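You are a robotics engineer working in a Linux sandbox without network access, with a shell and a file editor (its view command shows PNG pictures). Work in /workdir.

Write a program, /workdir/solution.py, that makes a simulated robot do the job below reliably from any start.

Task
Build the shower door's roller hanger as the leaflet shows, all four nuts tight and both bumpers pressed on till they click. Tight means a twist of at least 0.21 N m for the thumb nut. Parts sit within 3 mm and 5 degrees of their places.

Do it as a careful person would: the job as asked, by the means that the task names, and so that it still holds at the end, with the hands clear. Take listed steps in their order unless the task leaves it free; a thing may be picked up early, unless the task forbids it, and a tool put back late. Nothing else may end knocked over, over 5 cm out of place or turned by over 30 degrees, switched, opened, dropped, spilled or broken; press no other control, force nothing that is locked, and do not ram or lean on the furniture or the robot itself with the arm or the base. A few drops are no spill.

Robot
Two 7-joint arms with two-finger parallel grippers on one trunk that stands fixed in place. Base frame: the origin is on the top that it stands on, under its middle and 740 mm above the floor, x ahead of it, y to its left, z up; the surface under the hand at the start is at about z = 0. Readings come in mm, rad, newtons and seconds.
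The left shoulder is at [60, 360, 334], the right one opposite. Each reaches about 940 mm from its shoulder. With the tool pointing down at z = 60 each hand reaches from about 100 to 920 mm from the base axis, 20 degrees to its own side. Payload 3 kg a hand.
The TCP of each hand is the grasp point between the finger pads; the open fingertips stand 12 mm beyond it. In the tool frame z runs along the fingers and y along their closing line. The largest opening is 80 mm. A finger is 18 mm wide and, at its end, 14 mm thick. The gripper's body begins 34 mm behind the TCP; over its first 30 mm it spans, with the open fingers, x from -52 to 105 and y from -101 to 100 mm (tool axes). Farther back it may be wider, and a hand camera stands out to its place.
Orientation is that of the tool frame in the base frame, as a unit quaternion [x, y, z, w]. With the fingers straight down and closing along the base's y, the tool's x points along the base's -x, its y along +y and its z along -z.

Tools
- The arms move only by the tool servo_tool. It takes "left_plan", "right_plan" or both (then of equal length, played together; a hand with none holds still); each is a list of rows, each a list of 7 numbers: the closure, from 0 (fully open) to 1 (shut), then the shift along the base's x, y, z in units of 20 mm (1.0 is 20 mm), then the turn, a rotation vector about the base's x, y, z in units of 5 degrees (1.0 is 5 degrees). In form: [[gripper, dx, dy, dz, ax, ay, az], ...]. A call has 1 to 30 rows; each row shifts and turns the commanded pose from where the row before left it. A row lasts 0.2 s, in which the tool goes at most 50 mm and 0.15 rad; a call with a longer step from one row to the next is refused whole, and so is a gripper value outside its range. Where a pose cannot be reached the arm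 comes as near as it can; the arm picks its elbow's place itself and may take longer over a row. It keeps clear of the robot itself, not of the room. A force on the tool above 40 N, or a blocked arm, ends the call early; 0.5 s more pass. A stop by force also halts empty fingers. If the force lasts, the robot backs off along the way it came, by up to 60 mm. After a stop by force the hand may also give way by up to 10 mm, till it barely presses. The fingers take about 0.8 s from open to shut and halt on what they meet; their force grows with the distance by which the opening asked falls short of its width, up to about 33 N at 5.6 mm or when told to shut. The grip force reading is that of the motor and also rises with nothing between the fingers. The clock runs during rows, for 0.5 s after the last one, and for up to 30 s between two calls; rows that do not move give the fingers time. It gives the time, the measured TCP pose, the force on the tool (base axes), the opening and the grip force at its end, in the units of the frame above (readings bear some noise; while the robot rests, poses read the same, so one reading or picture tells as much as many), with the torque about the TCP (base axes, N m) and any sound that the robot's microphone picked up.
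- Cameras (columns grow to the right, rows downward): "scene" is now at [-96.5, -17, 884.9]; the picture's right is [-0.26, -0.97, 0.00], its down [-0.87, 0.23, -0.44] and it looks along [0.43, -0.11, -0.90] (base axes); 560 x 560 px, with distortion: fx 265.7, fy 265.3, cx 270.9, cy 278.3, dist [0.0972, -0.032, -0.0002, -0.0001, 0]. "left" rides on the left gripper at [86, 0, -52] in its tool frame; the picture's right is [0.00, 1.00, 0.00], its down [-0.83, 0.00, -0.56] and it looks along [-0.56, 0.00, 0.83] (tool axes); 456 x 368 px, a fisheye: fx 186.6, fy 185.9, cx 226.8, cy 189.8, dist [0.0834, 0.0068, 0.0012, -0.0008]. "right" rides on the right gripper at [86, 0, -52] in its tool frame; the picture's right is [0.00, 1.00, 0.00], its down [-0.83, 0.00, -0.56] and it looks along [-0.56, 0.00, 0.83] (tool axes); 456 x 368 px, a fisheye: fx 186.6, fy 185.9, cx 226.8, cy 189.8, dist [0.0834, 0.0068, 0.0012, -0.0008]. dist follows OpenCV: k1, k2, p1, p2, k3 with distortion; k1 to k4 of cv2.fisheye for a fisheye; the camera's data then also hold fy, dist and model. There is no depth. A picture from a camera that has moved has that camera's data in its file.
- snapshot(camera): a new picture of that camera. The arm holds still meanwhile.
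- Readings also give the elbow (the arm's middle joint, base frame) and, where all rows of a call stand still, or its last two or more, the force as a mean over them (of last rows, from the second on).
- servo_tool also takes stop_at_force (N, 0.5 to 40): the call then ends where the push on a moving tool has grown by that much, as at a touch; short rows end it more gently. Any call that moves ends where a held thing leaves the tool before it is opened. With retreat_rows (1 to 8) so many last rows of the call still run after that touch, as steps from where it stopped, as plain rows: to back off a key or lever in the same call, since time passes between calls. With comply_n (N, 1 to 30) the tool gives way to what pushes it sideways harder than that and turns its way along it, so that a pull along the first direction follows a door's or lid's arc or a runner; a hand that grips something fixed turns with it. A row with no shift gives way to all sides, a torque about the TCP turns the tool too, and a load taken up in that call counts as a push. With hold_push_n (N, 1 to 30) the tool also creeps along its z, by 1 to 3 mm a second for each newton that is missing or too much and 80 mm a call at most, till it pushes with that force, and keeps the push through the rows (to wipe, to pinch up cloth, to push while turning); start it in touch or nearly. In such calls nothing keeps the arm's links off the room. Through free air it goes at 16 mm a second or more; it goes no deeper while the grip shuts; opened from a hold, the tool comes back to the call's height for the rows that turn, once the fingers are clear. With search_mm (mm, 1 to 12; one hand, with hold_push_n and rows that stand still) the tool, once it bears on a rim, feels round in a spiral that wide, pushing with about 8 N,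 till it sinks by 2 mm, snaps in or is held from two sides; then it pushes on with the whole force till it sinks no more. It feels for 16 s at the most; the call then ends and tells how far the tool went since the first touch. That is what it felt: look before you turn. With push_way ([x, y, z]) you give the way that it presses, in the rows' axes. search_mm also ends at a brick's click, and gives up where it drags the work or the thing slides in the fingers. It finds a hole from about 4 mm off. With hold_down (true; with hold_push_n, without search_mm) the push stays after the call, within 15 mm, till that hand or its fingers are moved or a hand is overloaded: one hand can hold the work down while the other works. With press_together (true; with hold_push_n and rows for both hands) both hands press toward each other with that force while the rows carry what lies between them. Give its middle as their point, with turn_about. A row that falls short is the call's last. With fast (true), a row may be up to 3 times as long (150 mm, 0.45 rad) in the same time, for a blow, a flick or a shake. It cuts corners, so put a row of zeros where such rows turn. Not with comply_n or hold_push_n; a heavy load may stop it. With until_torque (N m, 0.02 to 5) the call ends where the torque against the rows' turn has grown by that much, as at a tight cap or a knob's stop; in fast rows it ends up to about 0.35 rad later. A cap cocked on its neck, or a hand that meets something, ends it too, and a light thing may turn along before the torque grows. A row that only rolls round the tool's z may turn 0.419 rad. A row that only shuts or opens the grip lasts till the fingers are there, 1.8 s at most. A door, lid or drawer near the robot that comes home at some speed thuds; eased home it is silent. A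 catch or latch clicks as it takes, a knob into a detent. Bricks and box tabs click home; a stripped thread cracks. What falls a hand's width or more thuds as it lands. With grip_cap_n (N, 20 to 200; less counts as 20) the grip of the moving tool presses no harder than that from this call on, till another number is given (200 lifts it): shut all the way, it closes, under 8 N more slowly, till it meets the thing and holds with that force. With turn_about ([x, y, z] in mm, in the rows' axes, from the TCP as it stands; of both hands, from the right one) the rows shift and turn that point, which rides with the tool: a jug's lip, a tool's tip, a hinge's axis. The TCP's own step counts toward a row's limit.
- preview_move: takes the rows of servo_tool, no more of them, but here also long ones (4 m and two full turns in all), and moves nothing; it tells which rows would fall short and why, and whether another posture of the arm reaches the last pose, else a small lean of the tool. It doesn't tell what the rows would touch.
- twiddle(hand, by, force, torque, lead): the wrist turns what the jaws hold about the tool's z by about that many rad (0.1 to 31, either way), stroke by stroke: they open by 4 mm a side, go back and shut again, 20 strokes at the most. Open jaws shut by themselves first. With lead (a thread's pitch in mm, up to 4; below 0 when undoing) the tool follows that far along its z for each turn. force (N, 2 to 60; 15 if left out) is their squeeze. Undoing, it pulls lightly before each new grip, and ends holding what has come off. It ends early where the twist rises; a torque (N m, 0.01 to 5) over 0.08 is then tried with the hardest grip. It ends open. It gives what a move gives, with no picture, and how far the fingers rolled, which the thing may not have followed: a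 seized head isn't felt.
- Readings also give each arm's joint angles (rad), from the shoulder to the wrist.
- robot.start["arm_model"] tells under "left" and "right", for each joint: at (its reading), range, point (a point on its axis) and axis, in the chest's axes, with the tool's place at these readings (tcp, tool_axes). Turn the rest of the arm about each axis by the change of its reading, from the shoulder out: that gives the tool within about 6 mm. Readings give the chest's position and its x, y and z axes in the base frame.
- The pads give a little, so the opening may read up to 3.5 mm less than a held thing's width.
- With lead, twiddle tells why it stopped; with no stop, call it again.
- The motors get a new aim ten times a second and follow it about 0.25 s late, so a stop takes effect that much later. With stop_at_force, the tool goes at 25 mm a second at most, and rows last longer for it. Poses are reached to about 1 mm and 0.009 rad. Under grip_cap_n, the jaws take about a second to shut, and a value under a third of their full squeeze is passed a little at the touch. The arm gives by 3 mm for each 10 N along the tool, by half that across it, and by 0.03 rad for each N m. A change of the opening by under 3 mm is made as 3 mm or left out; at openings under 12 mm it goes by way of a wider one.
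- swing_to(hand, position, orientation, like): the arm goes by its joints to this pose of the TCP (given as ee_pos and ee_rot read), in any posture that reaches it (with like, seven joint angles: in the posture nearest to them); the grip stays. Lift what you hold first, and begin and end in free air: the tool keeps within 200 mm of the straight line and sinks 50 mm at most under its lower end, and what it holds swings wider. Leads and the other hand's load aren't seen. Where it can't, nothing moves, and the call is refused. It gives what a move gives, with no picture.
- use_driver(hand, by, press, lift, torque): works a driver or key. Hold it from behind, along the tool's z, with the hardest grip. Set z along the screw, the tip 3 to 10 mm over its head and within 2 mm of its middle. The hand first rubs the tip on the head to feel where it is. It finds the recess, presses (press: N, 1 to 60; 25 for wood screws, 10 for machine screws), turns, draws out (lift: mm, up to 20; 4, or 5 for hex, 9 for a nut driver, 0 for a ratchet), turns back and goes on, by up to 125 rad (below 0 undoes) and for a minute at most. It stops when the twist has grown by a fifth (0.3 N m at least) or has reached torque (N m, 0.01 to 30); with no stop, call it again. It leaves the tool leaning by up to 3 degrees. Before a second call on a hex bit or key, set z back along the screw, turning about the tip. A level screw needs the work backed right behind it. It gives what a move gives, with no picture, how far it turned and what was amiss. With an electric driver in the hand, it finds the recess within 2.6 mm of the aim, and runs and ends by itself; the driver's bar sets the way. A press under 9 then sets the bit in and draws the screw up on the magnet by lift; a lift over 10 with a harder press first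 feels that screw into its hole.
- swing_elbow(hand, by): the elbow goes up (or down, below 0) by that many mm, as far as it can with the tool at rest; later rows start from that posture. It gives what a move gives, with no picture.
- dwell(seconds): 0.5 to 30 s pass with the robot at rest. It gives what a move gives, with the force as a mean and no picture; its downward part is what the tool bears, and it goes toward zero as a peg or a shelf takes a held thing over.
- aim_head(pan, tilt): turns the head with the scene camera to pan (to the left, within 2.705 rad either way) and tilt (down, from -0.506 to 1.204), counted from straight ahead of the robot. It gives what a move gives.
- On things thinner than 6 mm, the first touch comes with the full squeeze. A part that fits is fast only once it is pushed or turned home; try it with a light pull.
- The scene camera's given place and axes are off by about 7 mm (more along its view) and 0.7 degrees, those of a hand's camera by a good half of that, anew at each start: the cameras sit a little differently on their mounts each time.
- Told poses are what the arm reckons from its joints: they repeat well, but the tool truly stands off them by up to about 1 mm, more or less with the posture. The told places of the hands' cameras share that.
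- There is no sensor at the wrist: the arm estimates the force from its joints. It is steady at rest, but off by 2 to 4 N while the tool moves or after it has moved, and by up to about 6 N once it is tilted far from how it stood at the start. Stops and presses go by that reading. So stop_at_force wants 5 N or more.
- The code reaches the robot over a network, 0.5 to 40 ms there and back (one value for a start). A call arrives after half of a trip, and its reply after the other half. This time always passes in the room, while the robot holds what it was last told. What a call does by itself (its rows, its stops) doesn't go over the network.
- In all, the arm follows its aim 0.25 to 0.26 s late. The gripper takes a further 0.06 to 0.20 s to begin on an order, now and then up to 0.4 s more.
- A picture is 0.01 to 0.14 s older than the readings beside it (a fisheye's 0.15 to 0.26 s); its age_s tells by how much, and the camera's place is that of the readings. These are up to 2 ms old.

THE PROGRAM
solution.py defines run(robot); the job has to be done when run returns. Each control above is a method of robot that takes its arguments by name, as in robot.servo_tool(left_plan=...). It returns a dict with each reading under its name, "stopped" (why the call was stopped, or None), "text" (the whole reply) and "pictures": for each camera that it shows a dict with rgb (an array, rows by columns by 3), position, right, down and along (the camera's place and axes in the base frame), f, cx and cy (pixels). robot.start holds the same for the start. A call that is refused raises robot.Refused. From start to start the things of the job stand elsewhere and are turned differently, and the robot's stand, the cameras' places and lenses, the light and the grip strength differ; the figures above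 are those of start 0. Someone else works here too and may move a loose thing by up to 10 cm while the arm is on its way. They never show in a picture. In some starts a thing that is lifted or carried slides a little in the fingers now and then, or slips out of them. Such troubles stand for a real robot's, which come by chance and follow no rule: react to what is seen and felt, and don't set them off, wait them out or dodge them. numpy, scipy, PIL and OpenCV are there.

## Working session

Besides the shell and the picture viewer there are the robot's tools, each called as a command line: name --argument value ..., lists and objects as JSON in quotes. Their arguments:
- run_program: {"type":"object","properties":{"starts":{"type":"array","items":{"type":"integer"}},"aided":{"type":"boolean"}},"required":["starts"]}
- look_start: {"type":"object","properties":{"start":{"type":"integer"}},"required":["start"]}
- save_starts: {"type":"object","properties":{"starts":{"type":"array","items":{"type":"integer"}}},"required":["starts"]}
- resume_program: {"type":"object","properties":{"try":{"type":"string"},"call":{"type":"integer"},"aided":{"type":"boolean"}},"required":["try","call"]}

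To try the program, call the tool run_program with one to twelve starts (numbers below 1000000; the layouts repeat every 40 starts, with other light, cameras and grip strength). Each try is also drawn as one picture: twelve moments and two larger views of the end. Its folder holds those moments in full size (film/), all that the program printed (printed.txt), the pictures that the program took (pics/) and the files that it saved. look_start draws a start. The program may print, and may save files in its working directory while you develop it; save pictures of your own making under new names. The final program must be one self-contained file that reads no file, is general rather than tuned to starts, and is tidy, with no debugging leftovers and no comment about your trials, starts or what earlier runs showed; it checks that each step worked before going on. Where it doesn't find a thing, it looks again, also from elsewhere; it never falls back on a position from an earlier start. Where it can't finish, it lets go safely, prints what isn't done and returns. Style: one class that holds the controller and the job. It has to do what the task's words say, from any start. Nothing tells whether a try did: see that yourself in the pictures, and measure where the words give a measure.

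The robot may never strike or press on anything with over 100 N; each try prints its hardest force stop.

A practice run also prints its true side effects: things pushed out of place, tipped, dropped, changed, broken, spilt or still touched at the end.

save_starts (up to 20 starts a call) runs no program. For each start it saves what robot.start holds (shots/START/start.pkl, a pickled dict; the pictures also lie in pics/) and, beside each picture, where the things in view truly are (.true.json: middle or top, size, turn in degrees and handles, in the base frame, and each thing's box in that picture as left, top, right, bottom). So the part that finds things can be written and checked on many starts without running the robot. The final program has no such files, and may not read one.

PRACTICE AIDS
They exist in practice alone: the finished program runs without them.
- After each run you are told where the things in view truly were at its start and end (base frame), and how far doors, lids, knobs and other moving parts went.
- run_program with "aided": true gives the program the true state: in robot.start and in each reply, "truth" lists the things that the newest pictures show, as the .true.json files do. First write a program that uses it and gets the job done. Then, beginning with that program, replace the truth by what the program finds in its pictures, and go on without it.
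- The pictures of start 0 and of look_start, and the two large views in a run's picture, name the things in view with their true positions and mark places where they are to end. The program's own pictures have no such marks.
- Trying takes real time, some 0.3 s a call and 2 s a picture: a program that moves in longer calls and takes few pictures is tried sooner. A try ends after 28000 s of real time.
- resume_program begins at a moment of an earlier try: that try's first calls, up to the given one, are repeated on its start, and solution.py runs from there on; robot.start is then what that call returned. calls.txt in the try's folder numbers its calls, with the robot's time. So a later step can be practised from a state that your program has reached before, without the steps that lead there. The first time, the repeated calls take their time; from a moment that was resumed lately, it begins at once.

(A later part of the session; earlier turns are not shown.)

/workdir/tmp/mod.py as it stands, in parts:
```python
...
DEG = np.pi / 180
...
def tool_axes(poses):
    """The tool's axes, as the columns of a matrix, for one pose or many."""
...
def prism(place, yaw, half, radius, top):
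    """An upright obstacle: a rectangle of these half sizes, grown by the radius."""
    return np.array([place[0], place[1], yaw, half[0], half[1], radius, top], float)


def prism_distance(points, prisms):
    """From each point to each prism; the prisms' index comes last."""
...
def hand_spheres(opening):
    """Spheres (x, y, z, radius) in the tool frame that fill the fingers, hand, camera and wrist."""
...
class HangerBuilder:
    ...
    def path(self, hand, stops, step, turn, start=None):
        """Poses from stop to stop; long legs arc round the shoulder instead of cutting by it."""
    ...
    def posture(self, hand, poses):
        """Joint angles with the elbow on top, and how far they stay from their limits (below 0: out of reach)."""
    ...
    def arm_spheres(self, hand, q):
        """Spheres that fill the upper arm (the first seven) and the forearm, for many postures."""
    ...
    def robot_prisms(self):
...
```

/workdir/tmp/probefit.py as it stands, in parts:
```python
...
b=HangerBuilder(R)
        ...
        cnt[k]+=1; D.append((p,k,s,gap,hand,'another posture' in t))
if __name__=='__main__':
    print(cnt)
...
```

View /workdir/tmp/a.png

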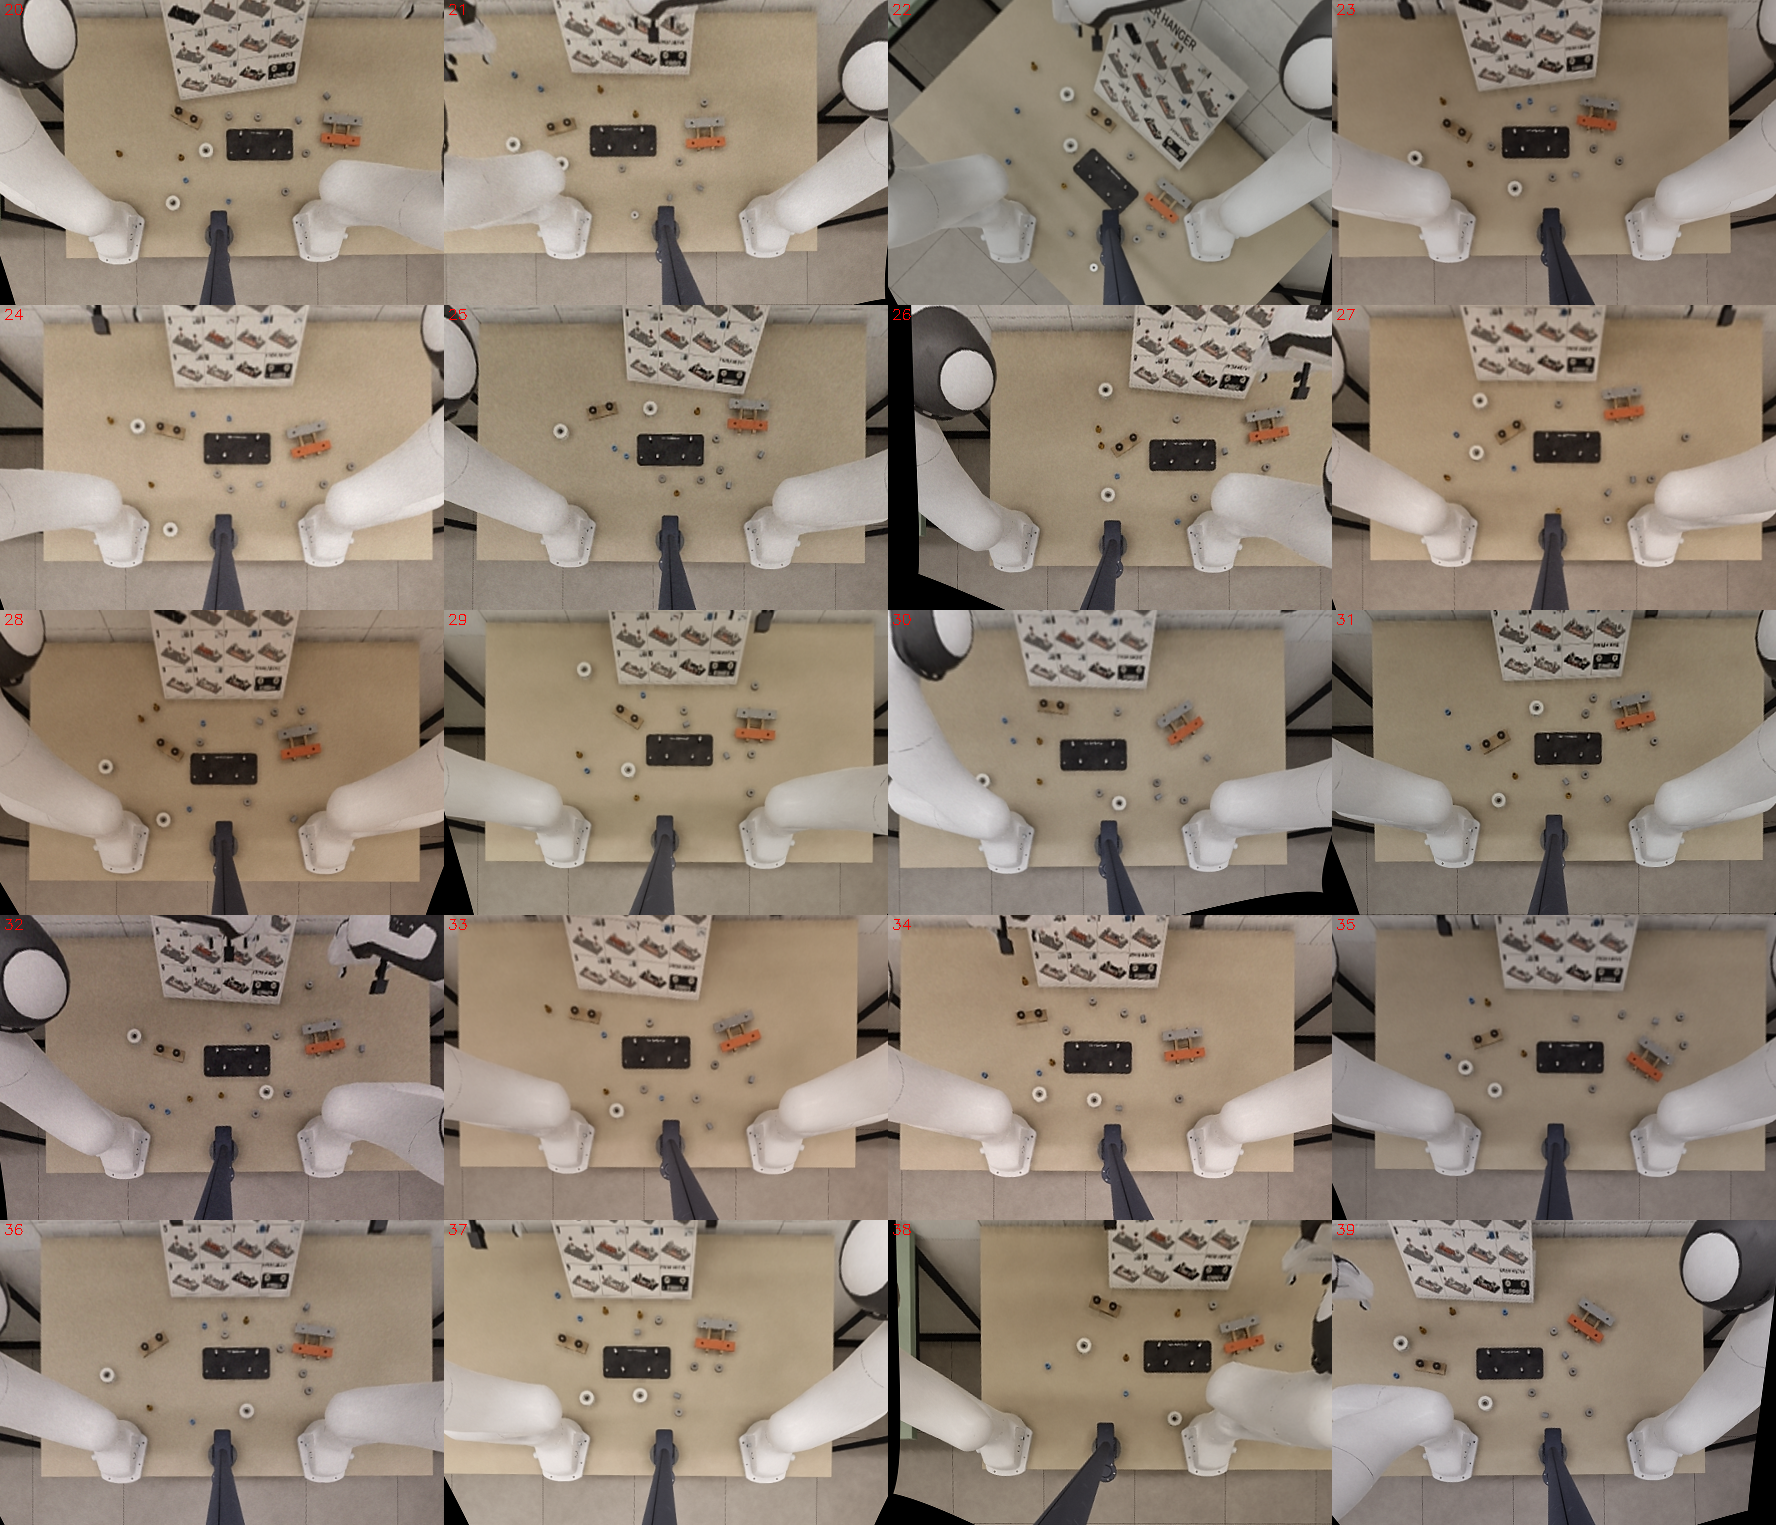

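```bash
cd /workdir; cat > tmp/pf2.py <<'E'
import sys; sys.path.insert(0,'tmp')
from probefit import *
D=[d for d in D if not d[1].startswith('early') and 'joint' not in d[1]]
P=np.array([d[0] for d in D]); kind=np.array([0 if d[1]=='ok' else 1 if 'body' in d[1] else 2 for d in D]); short=np.array([d[2] for d in D]); gap=np.array([d[3] for d in D])
reg=np.argmin([np.hypot(*(P[:,:2]-c).T) for c in((60,360),(60,-360),(0,0))],0)
sp=hand_spheres(44); C=P[:,None,:3]+sp[:,:3]@tool_axes(P).transpose(0,2,1)
q,_=b.posture('left',P); A,ar=b.arm_spheres('left',q); M=np.concatenate([C,A[:,7:]],1); rad=np.r_[sp[:,3],ar[7:]]
if __name__=='__main__':
  for j in range(3):
    print(['own','other','pole'][j])
    for lo in range(-12,65,8):
        m=(reg==j)&(gap>=lo)&(gap<lo+8); print('  ',lo,[(kind[m]==k).sum() for k in range(3)].__str__().replace('np.int64',''),np.median(short[m&(kind>0)]) if (m&(kind>0)).any() else '')
  d=prism_distance(M,b.robot_prisms())-rad[:,None]
  for j in range(3):
    m=np.where((reg==j)&(kind==1)&(gap>28))[0][:12]
    for i in m:
        s,k=np.unravel_index(d[i].argmin(),d[i].shape); print('FAIL',j,(P[i]/[1,1,1,DEG,DEG]).round(),'gap',round(gap[i]),'short',short[i],'prism',k,'sphere',sp[s] if s<len(sp) else s-len(sp),M[i,s].round())
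    m=np.where((reg==j)&(kind==0)&(gap<8))[0][:10]
    for i in m:
        s,k=np.unravel_index(d[i].argmin(),d[i].shape); print('OK  ',j,(P[i]/[1,1,1,DEG,DEG]).round(),'gap',round(gap[i]),round(d[i].min()),'prism',k,'sphere',sp[s] if s<len(sp) else s-len(sp),M[i,s].round())
E
python3 tmp/pf2.py
```

```text
own
   -12 [(2), (1), (0)] 47.0
   -4 [(1), (1), (0)] 56.0
   4 [(0), (7), (0)] 31.0
   12 [(2), (3), (0)] 17.0
   20 [(6), (2), (0)] 15.5
   28 [(5), (0), (0)] 
   36 [(8), (0), (0)] 
   44 [(14), (1), (0)] 8.0
   52 [(10), (0), (0)] 
   60 [(10), (0), (0)] 
other
   -12 [(17), (80), (66)] 74.0
   -4 [(20), (79), (75)] 59.0
   4 [(27), (76), (41)] 46.0
   12 [(56), (60), (35)] 27.0
   20 [(64), (51), (18)] 18.0
   28 [(108), (15), (9)] 12.0
   36 [(125), (5), (9)] 12.0
   44 [(144), (0), (1)] 75.0
   52 [(131), (0), (0)] 
   60 [(62), (0), (0)] 
pole
   -12 [(150), (45), (5)] 27.5
   -4 [(123), (26), (6)] 28.0
   4 [(132), (16), (9)] 90.0
   12 [(116), (11), (4)] 43.0
   20 [(116), (6), (3)] 25.0
   28 [(117), (2), (6)] 26.0
   36 [(88), (0), (4)] 48.0
   44 [(105), (0), (1)] 5.0
   52 [(62), (0), (0)] 
   60 [(36), (0), (0)] 
FAIL 0 [193. 312. 149.  28.  60.] gap 49 short 8.0 prism 3 sphere [ 6. 33.  9.  3.] [168. 336. 149.]
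OK   0 [ 191.  196.   16. -125.   58.] gap -10 -10 prism 1 sphere [   0.    0. -235.   50.] [ 78.  32. 141.]
OK   0 [-64. 202.  16. -57.  47.] gap -2 -2 prism 2 sphere [   0.    0. -235.   50.] [ 29.  59. 178.]
OK   0 [  69.  209.   16. -100.   45.] gap -5 -5 prism 2 sphere [   0.    0. -235.   50.] [ 41.  44. 181.]
FAIL 1 [ 144. -187.   59. -195.  -28.] gap 36 short 7.0 prism 7 sphere [-10.  85. -50.  16.] [ 136. -273.  108.]
FAIL 1 [ 112. -245.   16.   47.   48.] gap 34 short 11.0 prism 7 sphere [  6. -33.   9.   3.] [ 129. -276.   14.]
FAIL 1 [ 148. -187.   89. -228.    0.] gap 39 short 12.0 prism 6 sphere [ 10.  85. -50.  16.] [  91. -251.  139.]
FAIL 1 [ 252. -269.   16.   33.    0.] gap 31 short 3.0 prism 7 sphere [ 92.   0. -64.  19.] [ 174. -318.   80.]
FAIL 1 [ 131. -168.   16. -224.  -11.] gap 32 short 3.0 prism 7 sphere [ 10.  85. -50.  16.] [  86. -243.   63.]
FAIL 1 [ 102. -169.   16.    5.   13.] gap 30 short 4.0 prism 7 sphere [ 10. -85. -50.  16.] [ 110. -253.   67.]
FAIL 1 [ 182. -190.   16. -253.  -25.] gap 30 short 16.0 prism 2 sphere 0 [ 73.  75. 503.]
FAIL 1 [  87. -171.   71.   -7.   48.] gap 31 short 14.0 prism 7 sphere [-10. -85. -50.  16.] [ 121. -261.   97.]
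FAIL 1 [  57. -201.   16. -144.  -31.] gap 29 short 4.0 prism 7 sphere [-10.  85. -50.  16.] [ 121. -260.   64.]
FAIL 1 [ 189. -330.   16.   -1.   45.] gap 37 short 7.0 prism 6 sphere [ 92.   0. -64.  19.] [ 169. -329.  126.]
FAIL 1 [ 129. -231.   53.   48.   37.] gap 37 short 4.0 prism 6 sphere [ 92.   0. -64.  19.] [ 106. -256.  159.]
FAIL 1 [ 184. -261.   16.   16.   29.] gap 37 short 8.0 prism 7 sphere [ 92.   0. -64.  19.] [ 137. -275.  117.]
OK   1 [ 341. -424.   56. -225.   39.] gap -5 -4 prism 2 sphere 0 [ 61.  31. 369.]
OK   1 [  85. -192.   16.  -99.  -16.] gap -1 -1 prism 2 sphere 7 [ 28. -57. 196.]
OK   1 [ 253. -440.  140. -114.  -39.] gap 3 53 prism 6 sphere [-10. -85. -50.  16.] [ 185. -384.  185.]
OK   1 [ 271. -447.   79.  -92.  -19.] gap 2 33 prism 6 sphere 7 [ 192. -317.  254.]
OK   1 [ 310. -312.   16. -204.   24.] gap -7 -7 prism 2 sphere 0 [ 48.  48. 445.]
OK   1 [  89. -198.   16.  -89.  -16.] gap 1 1 prism 2 sphere 7 [ 28. -60. 192.]
OK   1 [ 333. -263.   16. -225.   34.] gap -11 -11 prism 2 sphere 0 [ 41.  50. 449.]
OK   1 [ 106. -227.  180.   -9.   44.] gap 0 0 prism 6 sphere [ 10. -85. -50.  16.] [ 119. -315.  223.]
OK   1 [  78. -188.   16. -112.    0.] gap 0 -1 prism 2 sphere 3 [ 71.   4. 492.]
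OK   1 [  72. -189.  144.  -28.   -0.] gap -4 -4 prism 2 sphere 4 [ 67.  12. 507.]
FAIL 2 [  79. -163.   16.   -4.   41.] gap 29 short 6.0 prism 7 sphere [ 10. -85. -50.  16.] [  98. -250.   60.]
FAIL 2 [  96. -152.   67. -229.  -34.] gap 31 short 23.0 prism 6 sphere [  45.   45. -135.   28.] [ 136. -266.  155.]
OK   2 [117. -32. 243. -52.   7.] gap 4 4 prism 2 sphere 7 [ 60.  22. 461.]
OK   2 [ 134.  -96.   16. -149.    0.] gap 7 7 prism 2 sphere 7 [ 65. -18. 223.]
OK   2 [136. -81.  16. -78.   0.] gap 7 7 prism 2 sphere 7 [ 67.  -3. 223.]
OK   2 [ 115.  -91.   16. -137.    0.] gap -11 -11 prism 1 sphere [  0. -73. -80.  29.] [ 65. -38.  96.]
OK   2 [ 109.  -76.   16. -138.  -32.] gap -6 -6 prism 1 sphere [-10. -85. -50.  16.] [65. -1. 64.]
OK   2 [ 169.  -75.   16. -134.   28.] gap 0 0 prism 2 sphere 3 [ 68.  24. 504.]
OK   2 [ 87. -70.  16. -82.  18.] gap -1 -1 prism 2 sphere 7 [ 33. -53. 241.]
OK   2 [ 60. -35.  16.   7.  40.] gap -8 -8 prism 1 sphere [ 6. 25.  9.  3.] [ 47. -12.  13.]
OK   2 [ 125.  -19.   16. -159.   16.] gap -6 -6 prism 1 sphere [-44. -22. -80.   9.] [ 57. -22.  81.]
OK   2 [  51.   27.   77. -142.  -32.] gap 1 1 prism 1 sphere [-6. 25.  9.  3.] [59.  2. 72.]
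```

```bash
cd /workdir; cat > tmp/pf3.py <<'E'
import sys; sys.path.insert(0,'tmp')
from pf2 import *
from scipy.optimize import minimize
m=kind<2; Mb=M[m]; y=(kind[m]==1)
def prisms(x):
    p=[prism((0,0),0,(0,0),x[0],x[1]),prism((x[2],0),0,(0,0),x[3],x[4]),prism((x[5],0),0,(0,0),x[6],900)]
    for s in(1,-1):
        p+=[prism((60,s*360),0,(0,0),x[7],x[14]),prism((x[8]-60,s*360),0,(60,0),x[9],x[10]),prism((x[11]-70,s*360),0,(70,0),x[12],x[13])]
    return p
def g(x):
    r=rad.copy(); n=len(sp); r[n-5]+=x[15]; r[:n][sp[:,3]<13]+=x[16]*(sp[sp[:,3]<13,2]>-30); r[n-3:n]+=x[17]; r[n:]+=x[18]
    return (prism_distance(Mb,prisms(x)).min(2)-r).min(1)-25
x0=np.array([50,45,0,35,110,-30,22,62,60,76,90,45,94,18,150,0,0,0,0],float)
def loss(x):
    z=g(x)/3; return np.minimum(np.logaddexp(0,np.where(y,z,-z)),6).sum()+((x-x0)**2).sum()/400
x=x0.copy(); best=loss(x); print(best)
for step in(12,6,3,1.5):
    for rep in range(3):
        for i in range(len(x)):
            for s in(1,-1):
                t=x.copy(); t[i]+=s*step; l=loss(t)
                if l<best: x,best=t,l; break
    print(step,round(best),x,((g(x)<0)!=y).sum(),flush=True)
G=g(x)
for lo in range(-20,21,5): k=(G>=lo)&(G<lo+5); print(lo,k.sum(),y[k].sum())
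print((y&(G>=25)).sum(),(~y&(G<-20)).sum())
E
time python3 tmp/pf3.py
```

```text
1778.9495410440359
12 173 [ 26.  45. -24.  11. 110. -42.  -2.  74.  60.  76.  90.  45.  94.  18. 138.   0. -12.   0. -24.] 59
6 164 [ 26.  39. -24.  11. 110. -42.  -2.  74.  60.  76.  90.  33.  94.  18. 138.   0.  -6.   0. -18.] 60
3 161 [ 29.  36. -27.  14. 110. -39.  -2.  74.  60.  76.  87.  36.  91.  18. 141.   0.  -6.  -3. -18.] 58
1.5 160 [ 29.   36.  -27.   14.  108.5 -39.   -2.   74.   60.   76.   87.   33.   89.5  19.5 139.5   0.   -4.5  -3.  -18. ] 56
-20 52 51
-15 57 56
-10 78 76
-5 96 71
0 86 23
5 126 1
10 117 2
15 134 1
20 142 0
0 0
real	0m24.973s
user	0m21.662s
sys	0m3.480s
```

```bash
cd /workdir; ls; ls src tmp runs; cat src/a_head.py src/a2_vision.py
```

```text
base.py
cam.py
ex1.py
ex2.py
ex3.py
ex4.py
ex5.py
ex6.py
pics
runs
shots
solution.py
src
start0
tmp
runs:
002_start1
004_start0
005_start0
006_start0
007_start0
008_start0
009_start0
010_start0
011_start0
012_start18
012_start3
012_start5
012_start9
013_start40
013_start44
013_start45
013_start51
013_start52
013_start56
013_start58
013_start59
013_start62
013_start66
013_start68
013_start78
014_start1
014_start10
014_start2
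014_start6
014_start7
014_start8

src:
a2_vision.py
a_head.py
b_motion.py
c_plan.py

tmp:
a.png
b.png
collect.py
feat.py
fk.py
m.py
mod.py
ortho.py
pf2.py
pf3.py
platefit.py
probe.py
probefit.py
reach.py
stats.py
studs.py
t1.py
t2.py
x0.pkl
"""Builds the shower door's roller hanger: bushes, rollers, washers and nuts on the axle studs;
gasket, sleeves, clamp bar and nuts on the clamp studs; a bumper on each pin.

Lengths are in mm and angles in rad. A tool pose is (x, y, z, yaw, lean): the fingers close along
a level line that yaw turns about the vertical, and lean tips the tool about that line (above 0:
the hand camera goes up). Yaw is not wrapped, so it also tells how far the wrist is wound.
"""
from types import SimpleNamespace

import cv2
import numpy as np
from scipy.optimize import least_squares, minimize
from scipy.spatial.transform import Rotation

DEG = np.pi / 180
TAU = 2 * np.pi
UP = np.array([0.0, 0.0, 1.0])
HANDS = ("left", "right")
OTHER = {"left": "right", "right": "left"}
CAMERA_AT = np.array([86.0, 0.0, -52.0])

PLATE = SimpleNamespace(half=(56.0, 120.0), corner=14.5, top=8.0, under=3.5)
LEAFLET = SimpleNamespace(half=(97.0, 210.0), top=266.0, foot=9.0, slope=58.4 * DEG)

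TRAVEL_Z = 90.0
LOOK_BACK = 45.0
ROBOT_MARGIN = 12.0


def unit(v):
    return v / np.maximum(np.linalg.norm(v, axis=-1, keepdims=True), 1e-9)


def wrap(angle, period=TAU):
    return (angle + period / 2) % period - period / 2


def heading(yaw):
    return np.array([np.cos(yaw), np.sin(yaw), 0.0])


def turned(yaw):
    return Rotation.from_rotvec(yaw * UP).as_matrix()


def tool_axes(poses):
    """The tool's axes, as the columns of a matrix, for one pose or many."""
    poses = np.asarray(poses, float)
    cy, sy, cl, sl = np.cos(poses[..., 3]), np.sin(poses[..., 3]), np.cos(poses[..., 4]), np.sin(poses[..., 4])
    x = np.stack([-cy * cl, -sy * cl, sl], -1)
    y = np.stack([-sy, cy, 0 * cy], -1)
    return np.stack([x, y, np.cross(x, y)], -1)


def shifted(poses, offset):
    poses = np.array(poses, float)
    poses[..., :3] += offset
    return poses


def backed(poses, distance):
    return shifted(poses, -tool_axes(poses)[..., 2] * np.asarray(distance)[..., None])


def raised(poses, height):
    """Backed along the fingers till the TCP is at least that high."""
    poses = np.asarray(poses, float)
    return backed(poses, np.maximum(height - poses[..., 2], 0) / np.cos(poses[..., 4]))


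def prism(place, yaw, half, radius, top):
    """An upright obstacle: a rectangle of these half sizes, grown by the radius."""
    return np.array([place[0], place[1], yaw, half[0], half[1], radius, top], float)


def prism_distance(points, prisms):
    """From each point to each prism; the prisms' index comes last."""
    x, y, yaw, half_x, half_y, radius, top = np.asarray(prisms, float).reshape(-1, 7).T
    dx, dy = points[..., :1] - x, points[..., 1:2] - y
    along = np.maximum(np.abs(dx * np.cos(yaw) + dy * np.sin(yaw)) - half_x, 0)
    across = np.maximum(np.abs(dy * np.cos(yaw) - dx * np.sin(yaw)) - half_y, 0)
    side, above = np.hypot(along, across) - radius, points[..., 2:] - top
    return np.hypot(np.maximum(side, 0), np.maximum(above, 0)) + np.minimum(np.maximum(side, above), 0)


def hand_spheres(opening):
    """Spheres (x, y, z, radius) in the tool frame that fill the fingers, hand, camera and wrist."""
    pad = opening / 2
    half = [(x, pad + y, 9, 3) for x in (-6, 0, 6) for y in (3, 11)]
    half += [(0, pad + 9, -1, 9), (0, pad + 12, -13, 11), (0, pad + 15, -25, 12)]
    half += [(x, y, -50, 16) for x in (-10, 10) for y in (14, 38, 62, 85)]
    half += [(0, y, -80, 29) for y in (15, 45, 73)]
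    half += [(-44, y, z, 9) for y in (7, 22) for z in (-54, -80)]
    whole = half + [(x, -y, z, r) for x, y, z, r in half]
    whole += [(92, 0, -64, 19), (60, 0, -82, 9), (45, 45, -135, 28), (0, 0, -145, 46), (0, 0, -190, 48), (0, 0, -235, 50)]
    return np.array(whole, float)




def project(view, points):
    x, y, z = np.moveaxis((np.asarray(points, float) - view.place) @ view.axes, -1, 0)
    k = view.dist
    if view.fisheye:
        radius = np.maximum(np.hypot(x, y), 1e-9)
        angle = np.arctan2(radius, z)
        scale = angle * np.polyval([*k[3::-1], 1], angle ** 2) / radius
        u, v = x * scale, y * scale
    else:
        x, y = x / np.maximum(z, 1), y / np.maximum(z, 1)
        square = x * x + y * y
        scale = np.polyval([k[4], k[1], k[0], 1], np.minimum(square, 2.5))
        u = x * scale + 2 * k[2] * x * y + k[3] * (square + 2 * x * x)
        v = y * scale + 2 * k[3] * x * y + k[2] * (square + 2 * y * y)
    return np.stack([u, v], -1) * view.focus + view.middle


def sample(image, pixels, how=cv2.INTER_LINEAR):
    flat = pixels.reshape(-1, pixels.shape[-2], 2).astype(np.float32)
    return cv2.remap(image, flat, None, how).reshape(pixels.shape[:-1] + image.shape[2:])


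def remounted(view, error):
    """The view with its camera shifted (mm) and turned (0.01 rad) in its own axes."""
    return SimpleNamespace(**{**vars(view), "place": view.told_place + view.told_axes @ error[:3],
                              "axes": view.told_axes @ Rotation.from_rotvec(error[3:] / 100).as_matrix()})


def make_view(picture):
    axes = Rotation.from_matrix(np.column_stack([picture[key] for key in ("right", "down", "along")])).as_matrix()
    rgb = cv2.GaussianBlur(np.asarray(picture["rgb"], np.float32), (0, 0), 0.7)
    return SimpleNamespace(told_place=np.array(picture["position"], float), told_axes=axes,
                           fisheye=picture.get("model") == "fisheye", dist=np.array(picture.get("dist", np.zeros(5))),
                           focus=np.array([picture["f"], picture.get("fy", picture["f"])]),
                           middle=np.array([picture["cx"], picture["cy"]]), log=np.log(rgb + 8))


def box_kernel(half, band, yaw, step):
    """Rewards a rectangle that stands out from a band round it."""
    reach = int(np.hypot(*(np.array(half) + band)) / step)
    x, y = np.mgrid[-reach:reach + 1, -reach:reach + 1] * step
    outside = np.maximum(np.abs(x * np.cos(yaw) + y * np.sin(yaw)) - half[0],
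                         np.abs(y * np.cos(yaw) - x * np.sin(yaw)) - half[1])
    inner, outer = outside < 0, (outside > 0) & (outside < band)
    return (inner / inner.sum() - outer / outer.sum()).astype(np.float32) / 2
```

```bash
cd /workdir; cat src/b_motion.py src/c_plan.py
```

```text
class HangerBuilder:
    """The controller and the job."""

    def __init__(self, robot):
        self.robot = robot
        self.reading = dict(robot.start)
        self.chest = np.array(robot.start["chest position"], float)
        self.arm = {hand: SimpleNamespace(**{key: np.array(value) for key, value in model.items()})
                    for hand, model in robot.start["arm_model"].items()}
        self.park_joints = {hand: self.posture(hand, self.park_pose(hand)[None])[0] for hand in HANDS}
        self.closure = dict.fromkeys(HANDS, 0.0)
        self.mount_error = {camera: np.zeros(6) for camera in (*HANDS, "scene")}
        self.plate = {}
        self.leaflet = None
        self.things = []
        self.stands = []
        self.sounds = ""

    # ------------------------------------------------------------------ readings and rows

    def call(self, control, **arguments):
        reply = getattr(self.robot, control)(**arguments)
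        self.reading.update(reply)
        return reply

    def joints(self, hand):
        return np.array(self.reading[hand + "_joint angles"], float)

    def opening(self, hand):
        return float(self.reading[hand + "_gripper_width"])

    def axes(self, hand):
        return Rotation.from_quat(self.reading[hand + "_ee_rot"]).as_matrix()

    def pose(self, hand):
        axes, q = self.axes(hand), self.joints(hand)
        wound = self.sense(hand) * (q[0] + q[2] - q[4] * np.cos(q[5]) - q[6])
        yaw = wound + wrap(np.arctan2(-axes[0, 1], axes[1, 1]) - wound)
        return np.array([*self.reading[hand + "_ee_pos"], yaw, np.arctan2(axes[2, 0], -axes[2, 2])])

    def row(self, hand, shift=(0, 0, 0), turn=(0, 0, 0)):
        return [self.closure[hand], *(float(v) / 20 for v in shift), *(float(v) / (5 * DEG) for v in turn)]

    def rows_through(self, hand, poses):
        places = np.vstack([self.pose(hand)[:3], poses[:, :3]])
        turns = Rotation.from_matrix(np.concatenate([self.axes(hand)[None], tool_axes(poses)]))
        return [self.row(hand, shift, turn)
                for shift, turn in zip(np.diff(places, axis=0), (turns[1:] * turns[:-1].inv()).as_rotvec())]

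    def play(self, hand, rows, **options):
        for first in range(0, len(rows), 30):
            reply = self.call("servo_tool", **{hand + "_plan": rows[first:first + 30]}, **options)
            if reply["stopped"]:
                break
        return reply

    def path(self, hand, stops, step, turn, start=None):
        """Poses from stop to stop; long legs arc round the shoulder instead of cutting by it."""
        centre = self.shoulder(hand)[:2]
        start = self.pose(hand) if start is None else start
        poses = []
        for stop in stops:
            ends = np.array([start, stop], float)
            radius = np.linalg.norm(ends[:, :2] - centre, axis=1)
            bearing = np.arctan2(ends[:, 1] - centre[1], ends[:, 0] - centre[0])
            length = np.linalg.norm(ends[1, :3] - ends[0, :3])
            arcs = np.linalg.norm(ends[1, :2] - ends[0, :2]) > 120
            if arcs:
                length = np.linalg.norm([np.ptp(radius), np.ptp(bearing) * radius.max(), np.ptp(ends[:, 2])])
            count = int(max(1, np.ceil(length / step), np.ceil(np.linalg.norm(ends[1, 3:] - ends[0, 3:]) / turn)))
            leg = np.linspace(*ends, count + 1)[1:]
            if arcs:
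                radius, bearing = np.linspace(*radius, count + 1)[1:], np.linspace(*bearing, count + 1)[1:]
                leg[:, :2] = centre + radius[:, None] * np.c_[np.cos(bearing), np.sin(bearing)]
            poses.append(leg)
            start = ends[1]
        return np.vstack(poses)

    def glide(self, hand, *stops, step=45.0, still=0, **options):
        rows = self.rows_through(hand, self.path(hand, stops, step, 0.13))
        return self.play(hand, rows + [self.row(hand)] * still, **options)

    def set_opening(self, hand, opening):
        self.closure[hand] = float(np.clip(1 - opening / 80, 0, 1))

    def grip(self, hand, opening, **options):
        self.set_opening(hand, opening)
        return self.play(hand, [self.row(hand)], **options)

    # ------------------------------------------------------------------ kinematics and clearance

    def shoulder(self, hand):
        return self.arm[hand].point[0] + self.chest

    def sense(self, hand):
        return np.sign(self.arm[hand].axis[0][2])

    def bearing(self, hand, places):
        offset = np.asarray(places, float)[..., :2] - self.shoulder(hand)[:2]
        return np.arctan2(offset[..., 1], offset[..., 0])

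    def forward(self, hand, q):
        """For many postures: points on the joints' axes, those axes, the TCP and the tool's axes."""
        arm = self.arm[hand]
        turn, shift = np.tile(np.eye(3), (len(q), 1, 1)), np.tile(self.chest, (len(q), 1))
        points, axes = [], []
        for point, axis, angle in zip(arm.point, unit(arm.axis), (q - arm.at).T):
            points.append(turn @ point + shift)
            axes.append(turn @ axis)
            turn = turn @ Rotation.from_rotvec(angle[:, None] * axis).as_matrix()
            shift = points[-1] - turn @ point
        return np.stack(points, 1), np.stack(axes, 1), turn @ arm.tcp + shift, turn @ arm.tool_axes.T

    def posture(self, hand, poses):
        """Joint angles with the elbow on top, and how far they stay from their limits (below 0: out of reach)."""
        axes, sense = tool_axes(poses), self.sense(hand)
        bearing = self.bearing(hand, poses[:, :3] - 200 * axes[..., 2])
        q = np.tile([0, 0.4, 0, 2.1, 0, 0.5, 0], (len(poses), 1))
        q[:, 0], q[:, 6] = sense * bearing, sense * (bearing - poses[:, 3])
        for pull in [0.2] * 8 + [0.0] * 6:
            points, spins, tcp, now = self.forward(hand, q)
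            turn = Rotation.from_matrix(axes @ now.transpose(0, 2, 1)).as_rotvec()
            error = np.hstack([(poses[:, :3] - tcp) / 300, turn])
            jacobian = np.concatenate([np.cross(spins, tcp[:, None] - points) / 300, spins], 2)
            untwist = -pull * q * [0, 0, 1, 0, 1, 0, 0]
            left = error - np.einsum("njk,nj->nk", jacobian, untwist)
            normal = jacobian.transpose(0, 2, 1) @ jacobian + 2e-3 * np.eye(6)
            change = untwist + (jacobian @ np.linalg.solve(normal, left[..., None]))[..., 0]
            q += change / np.maximum(1, np.abs(change).max(1, keepdims=True) / 0.5)
        low, high = self.arm[hand].range.T
        slack = np.minimum(q - low, high - q)
        slack[:, 3] = np.minimum(slack[:, 3], q[:, 3] - 0.65)
        return q, np.where(np.linalg.norm(error, axis=1) < 0.01, slack.min(1), -1.0)

    def arm_spheres(self, hand, q):
        """Spheres that fill the upper arm (the first seven) and the forearm, for many postures."""
        points, axes, _, _ = self.forward(hand, q)
        shoulder, upper, elbow, wrist, flange = (points[:, i] for i in (1, 2, 3, 4, 6))
        fore = elbow + (wrist - elbow) - axes[:, 4] * np.sum((wrist - elbow) * axes[:, 4], -1, keepdims=True)
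        centres = [shoulder + side * axes[:, 1] for side in (-70, 0, 70)]
        centres += [shoulder + share * (upper - shoulder) for share in (0.25, 0.5, 0.75, 1.0)]
        centres += [elbow + side * axes[:, 3] for side in (-55, 55)]
        centres += [fore + share * (wrist - fore) for share in (0.0, 0.25, 0.5, 0.75, 1.0)]
        centres += [wrist + side * axes[:, 5] for side in (-55, 55)]
        return np.stack(centres, 1), np.array([60.0] * 14 + [48.0] * 2)

    def robot_prisms(self):
        prisms = [prism((0, 0), 0, (0, 0), 50, 45), prism((10, 0), 0, (40, 20), 5, 110),
                  prism((-20, 0), 0, (10, 0), 22, 900)]
        for hand in HANDS:
            foot = self.shoulder(hand)
            prisms += [prism(foot, 0, (0, 0), 58, 390), prism(foot - [40, 0, 0], 0, (40, 0), 72, 80),
                       prism(foot - [70, 0, 0], 0, (65, 74), 20, 18)]
        return prisms

    def leaflet_distance(self, points):
        x, y, yaw = self.leaflet
        foot = np.array([x, y, LEAFLET.foot])
        outline = prism(foot + LEAFLET.half[0] * heading(yaw), yaw, LEAFLET.half, 0, LEAFLET.top)
        normal = np.cos(LEAFLET.slope) * UP - np.sin(LEAFLET.slope) * heading(yaw)
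        return np.maximum(prism_distance(points, outline)[..., 0], (points - foot) @ normal)

    def clearance(self, hand, poses, opening, prisms=()):
        """For each pose: the joints' slack and the gaps to the robot itself, the leaflet and the given things."""
        q, slack = self.posture(hand, poses)
        spheres = hand_spheres(opening)
        centres = poses[:, None, :3] + spheres[:, :3] @ tool_axes(poses).transpose(0, 2, 1)
        arm, arm_radii = self.arm_spheres(hand, q)
        moving, radii = np.concatenate([centres, arm[:, 7:]], 1), np.r_[spheres[:, 3], arm_radii[7:]]
        parked, parked_radii = self.arm_spheres(OTHER[hand], self.park_joints[OTHER[hand]])
        to_parked = np.linalg.norm(moving[:, :, None] - parked[0], axis=-1) - parked_radii
        to_robot = np.minimum(to_parked.min(-1), prism_distance(moving, self.robot_prisms()).min(-1)) - radii
        to_own = np.linalg.norm(centres[:, :, None] - arm[:, None, :7], axis=-1).min(-1) - 60 - spheres[:, 3]
        to_things = moving[..., 2] + np.where(radii < 10, 20, 0)
        if len(prisms):
            to_things = np.minimum(to_things, prism_distance(moving, prisms).min(-1))
        to_leaflet = self.leaflet_distance(moving) - radii if self.leaflet is not None else np.full_like(to_robot, 99)
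        return SimpleNamespace(slack=slack, robot=np.minimum(to_robot.min(1), to_own.min(1)),
                               leaflet=to_leaflet.min(1), things=(to_things - radii).min(1))

    # ------------------------------------------------------------------ choosing poses and ways

    def park_pose(self, hand):
        x, y, _ = self.shoulder(hand)
        return np.array([x, y + np.sign(y) * 480, 300, np.sign(y) * TAU / 4, 0])

    def parked(self, hand):
        return np.linalg.norm(self.pose(hand)[:3] - self.park_pose(hand)[:3]) < 30

    def easy_yaw(self, hand, places):
        """The yaw at which the wrist is in the middle of its range."""
        return self.bearing(hand, places) - self.sense(hand) * self.arm[hand].range[6].mean()

    def poses_at(self, hand, places, yaws, leans):
        """All these yaws with all these leans, the wrist wound as little as can be."""
        yaws, leans = (grid.ravel() for grid in np.meshgrid(yaws, leans))
        easy = self.easy_yaw(hand, places)
        return np.c_[np.tile(places, (len(yaws), 1)), easy + wrap(yaws - easy), leans]

    def obstacles(self, without=()):
        prisms = [thing.prism for thing in self.things + self.stands if not any(thing is other for other in without)]
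        return np.array(prisms).reshape(-1, 7)

    def costs(self, hand, moves, opening, prisms):
        """How awkward each move (a list of poses) is; infinite where it would touch something or is out of reach."""
        gaps = self.clearance(hand, moves.reshape(-1, 5), opening, prisms)
        slack, robot, leaflet, things = (gap.reshape(len(moves), -1).min(1)
                                         for gap in (gaps.slack, gaps.robot, gaps.leaflet, gaps.things))
        cost = (np.maximum(0.4 - slack, 0) * 8 + np.maximum(70 - robot, 0) / 12
                + np.maximum(40 - leaflet, 0) / 15 + np.maximum(12 - things, 0) / 4
                + 0.2 * np.abs(moves[:, 0, 3] - self.easy_yaw(hand, moves[:, 0])) + 0.6 * self.parked(hand))
        return np.where((slack > 0.04) & (robot > ROBOT_MARGIN) & (leaflet > 10) & (things > 1.5), cost, np.inf)

    def options(self, hand, moves, opening, prisms, extra=0.0):
        costs = self.costs(hand, moves, opening, prisms) + extra
        return [SimpleNamespace(hand=hand, stops=stops, opening=opening, cost=cost)
                for stops, cost in zip(moves, costs) if np.isfinite(cost)]

    def routes(self, hand, goal, opening):
        """Ways from the present pose to the goal that keep clear of things, the shortest first."""
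        start = self.pose(hand)
        ways = [[raised(start, height), raised(goal, height), goal] for height in (TRAVEL_Z, 170, 280)]
        bearings = self.bearing(hand, [start, goal])
        for height in (130, 280):
            for radius in (430, 310, 540):
                ring = [np.array([*(self.shoulder(hand) + radius * heading(bearing))[:2], height, end[3], share * end[4]])
                        for bearing, end, share in zip(bearings, (start, goal), (0.5, 0.5))]
                ways.append([raised(start, height), *ring, raised(goal, height), goal])
            for y in (0, 150, -150):
                hub = np.array([260, y, height, goal[3], goal[4]])
                ways.append([raised(start, height), hub, raised(goal, height), goal])
        prisms = self.obstacles()
        for stops in ways:
            gaps = self.clearance(hand, np.vstack([start, self.path(hand, stops, 40, 0.25)]), opening, prisms)
            limits = ((gaps.slack, 0.05, 0.03), (gaps.robot, ROBOT_MARGIN, 3), (gaps.leaflet, 20, 3), (gaps.things, 8, 3))
            if all(gap.min() >= min(limit, gap[0] - allowance, gap[-1] - allowance) for gap, limit, allowance in limits):
                yield stops

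    def objection(self, hand, stops):
        """What the robot itself has against following these stops from where it is, or None."""
        for coarse in (1.0, 1.4, 2.0, 3.0):
            poses = self.path(hand, stops, 60 * coarse, 0.4 * coarse)
            if len(poses) <= 30:
                break
        try:
            text = self.robot.preview_move(**{hand + "_plan": self.rows_through(hand, poses)})["text"]
        except self.robot.Refused as refusal:
            return str(refusal)
        return text if "fall short" in text else None

    def arrived(self, hand, goal):
        error = self.pose(hand) - goal
        return np.linalg.norm(error[:3]) < 6 and np.abs(wrap(error[3:])).max() < 0.06

    def travel(self, hand, stops, opening):
        """Goes to the first of the stops, if the arm can get there and on through the others."""
        if not self.parked(OTHER[hand]):
            self.park(OTHER[hand])
        for _, route in zip(range(4), self.routes(hand, stops[0], opening)):
            objection = self.objection(hand, [*route, *stops[1:]])
            if objection is None:
                self.glide(hand, *route)
                if self.arrived(hand, stops[0]):
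                    return True
                return False
            if "no clear posture" in objection:
                break
        return False

    def approach(self, options, before=lambda option: None):
        """Goes to the start of the best option that the arm can follow, and returns that option."""
        options = sorted(options, key=lambda option: option.cost)
        for hand in dict.fromkeys(option.hand for option in options):
            for option in [option for option in options if option.hand == hand][:20]:
                before(option)
                if self.travel(hand, option.stops, option.opening):
                    return option
        return None

    def park(self, hand):
        goal = self.park_pose(hand)
        for route in self.routes(hand, goal, self.opening(hand)):
            if self.objection(hand, route) is None:
                self.glide(hand, *route)
                break
        if not self.parked(hand) or np.abs(self.joints(hand)[[2, 4]]).max() > 1.0:
            self.glide(hand, shifted(self.pose(hand), UP * max(0, 300 - self.pose(hand)[2])))
            self.call("swing_to", hand=hand, position=goal[:3].tolist(), like=self.park_joints[hand][0].tolist(),
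                      orientation=Rotation.from_matrix(tool_axes(goal)).as_quat().tolist())

    def spread_arms(self):
        """Both arms up and out to their sides, so that the head's camera sees the table."""
        plans = {}
        for hand in HANDS:
            high = self.pose(hand)
            high[2] = 350
            over = self.park_pose(hand)
            over[2] = 350
            plans[hand] = self.rows_through(hand, self.path(hand, [high, over, self.park_pose(hand)], 45, 0.13))
        count = max(map(len, plans.values()))
        for first in range(0, count, 30):
            self.call("servo_tool", **{hand + "_plan": (rows + [self.row(hand)] * count)[first:min(count, first + 30)]
                                       for hand, rows in plans.items()})
```

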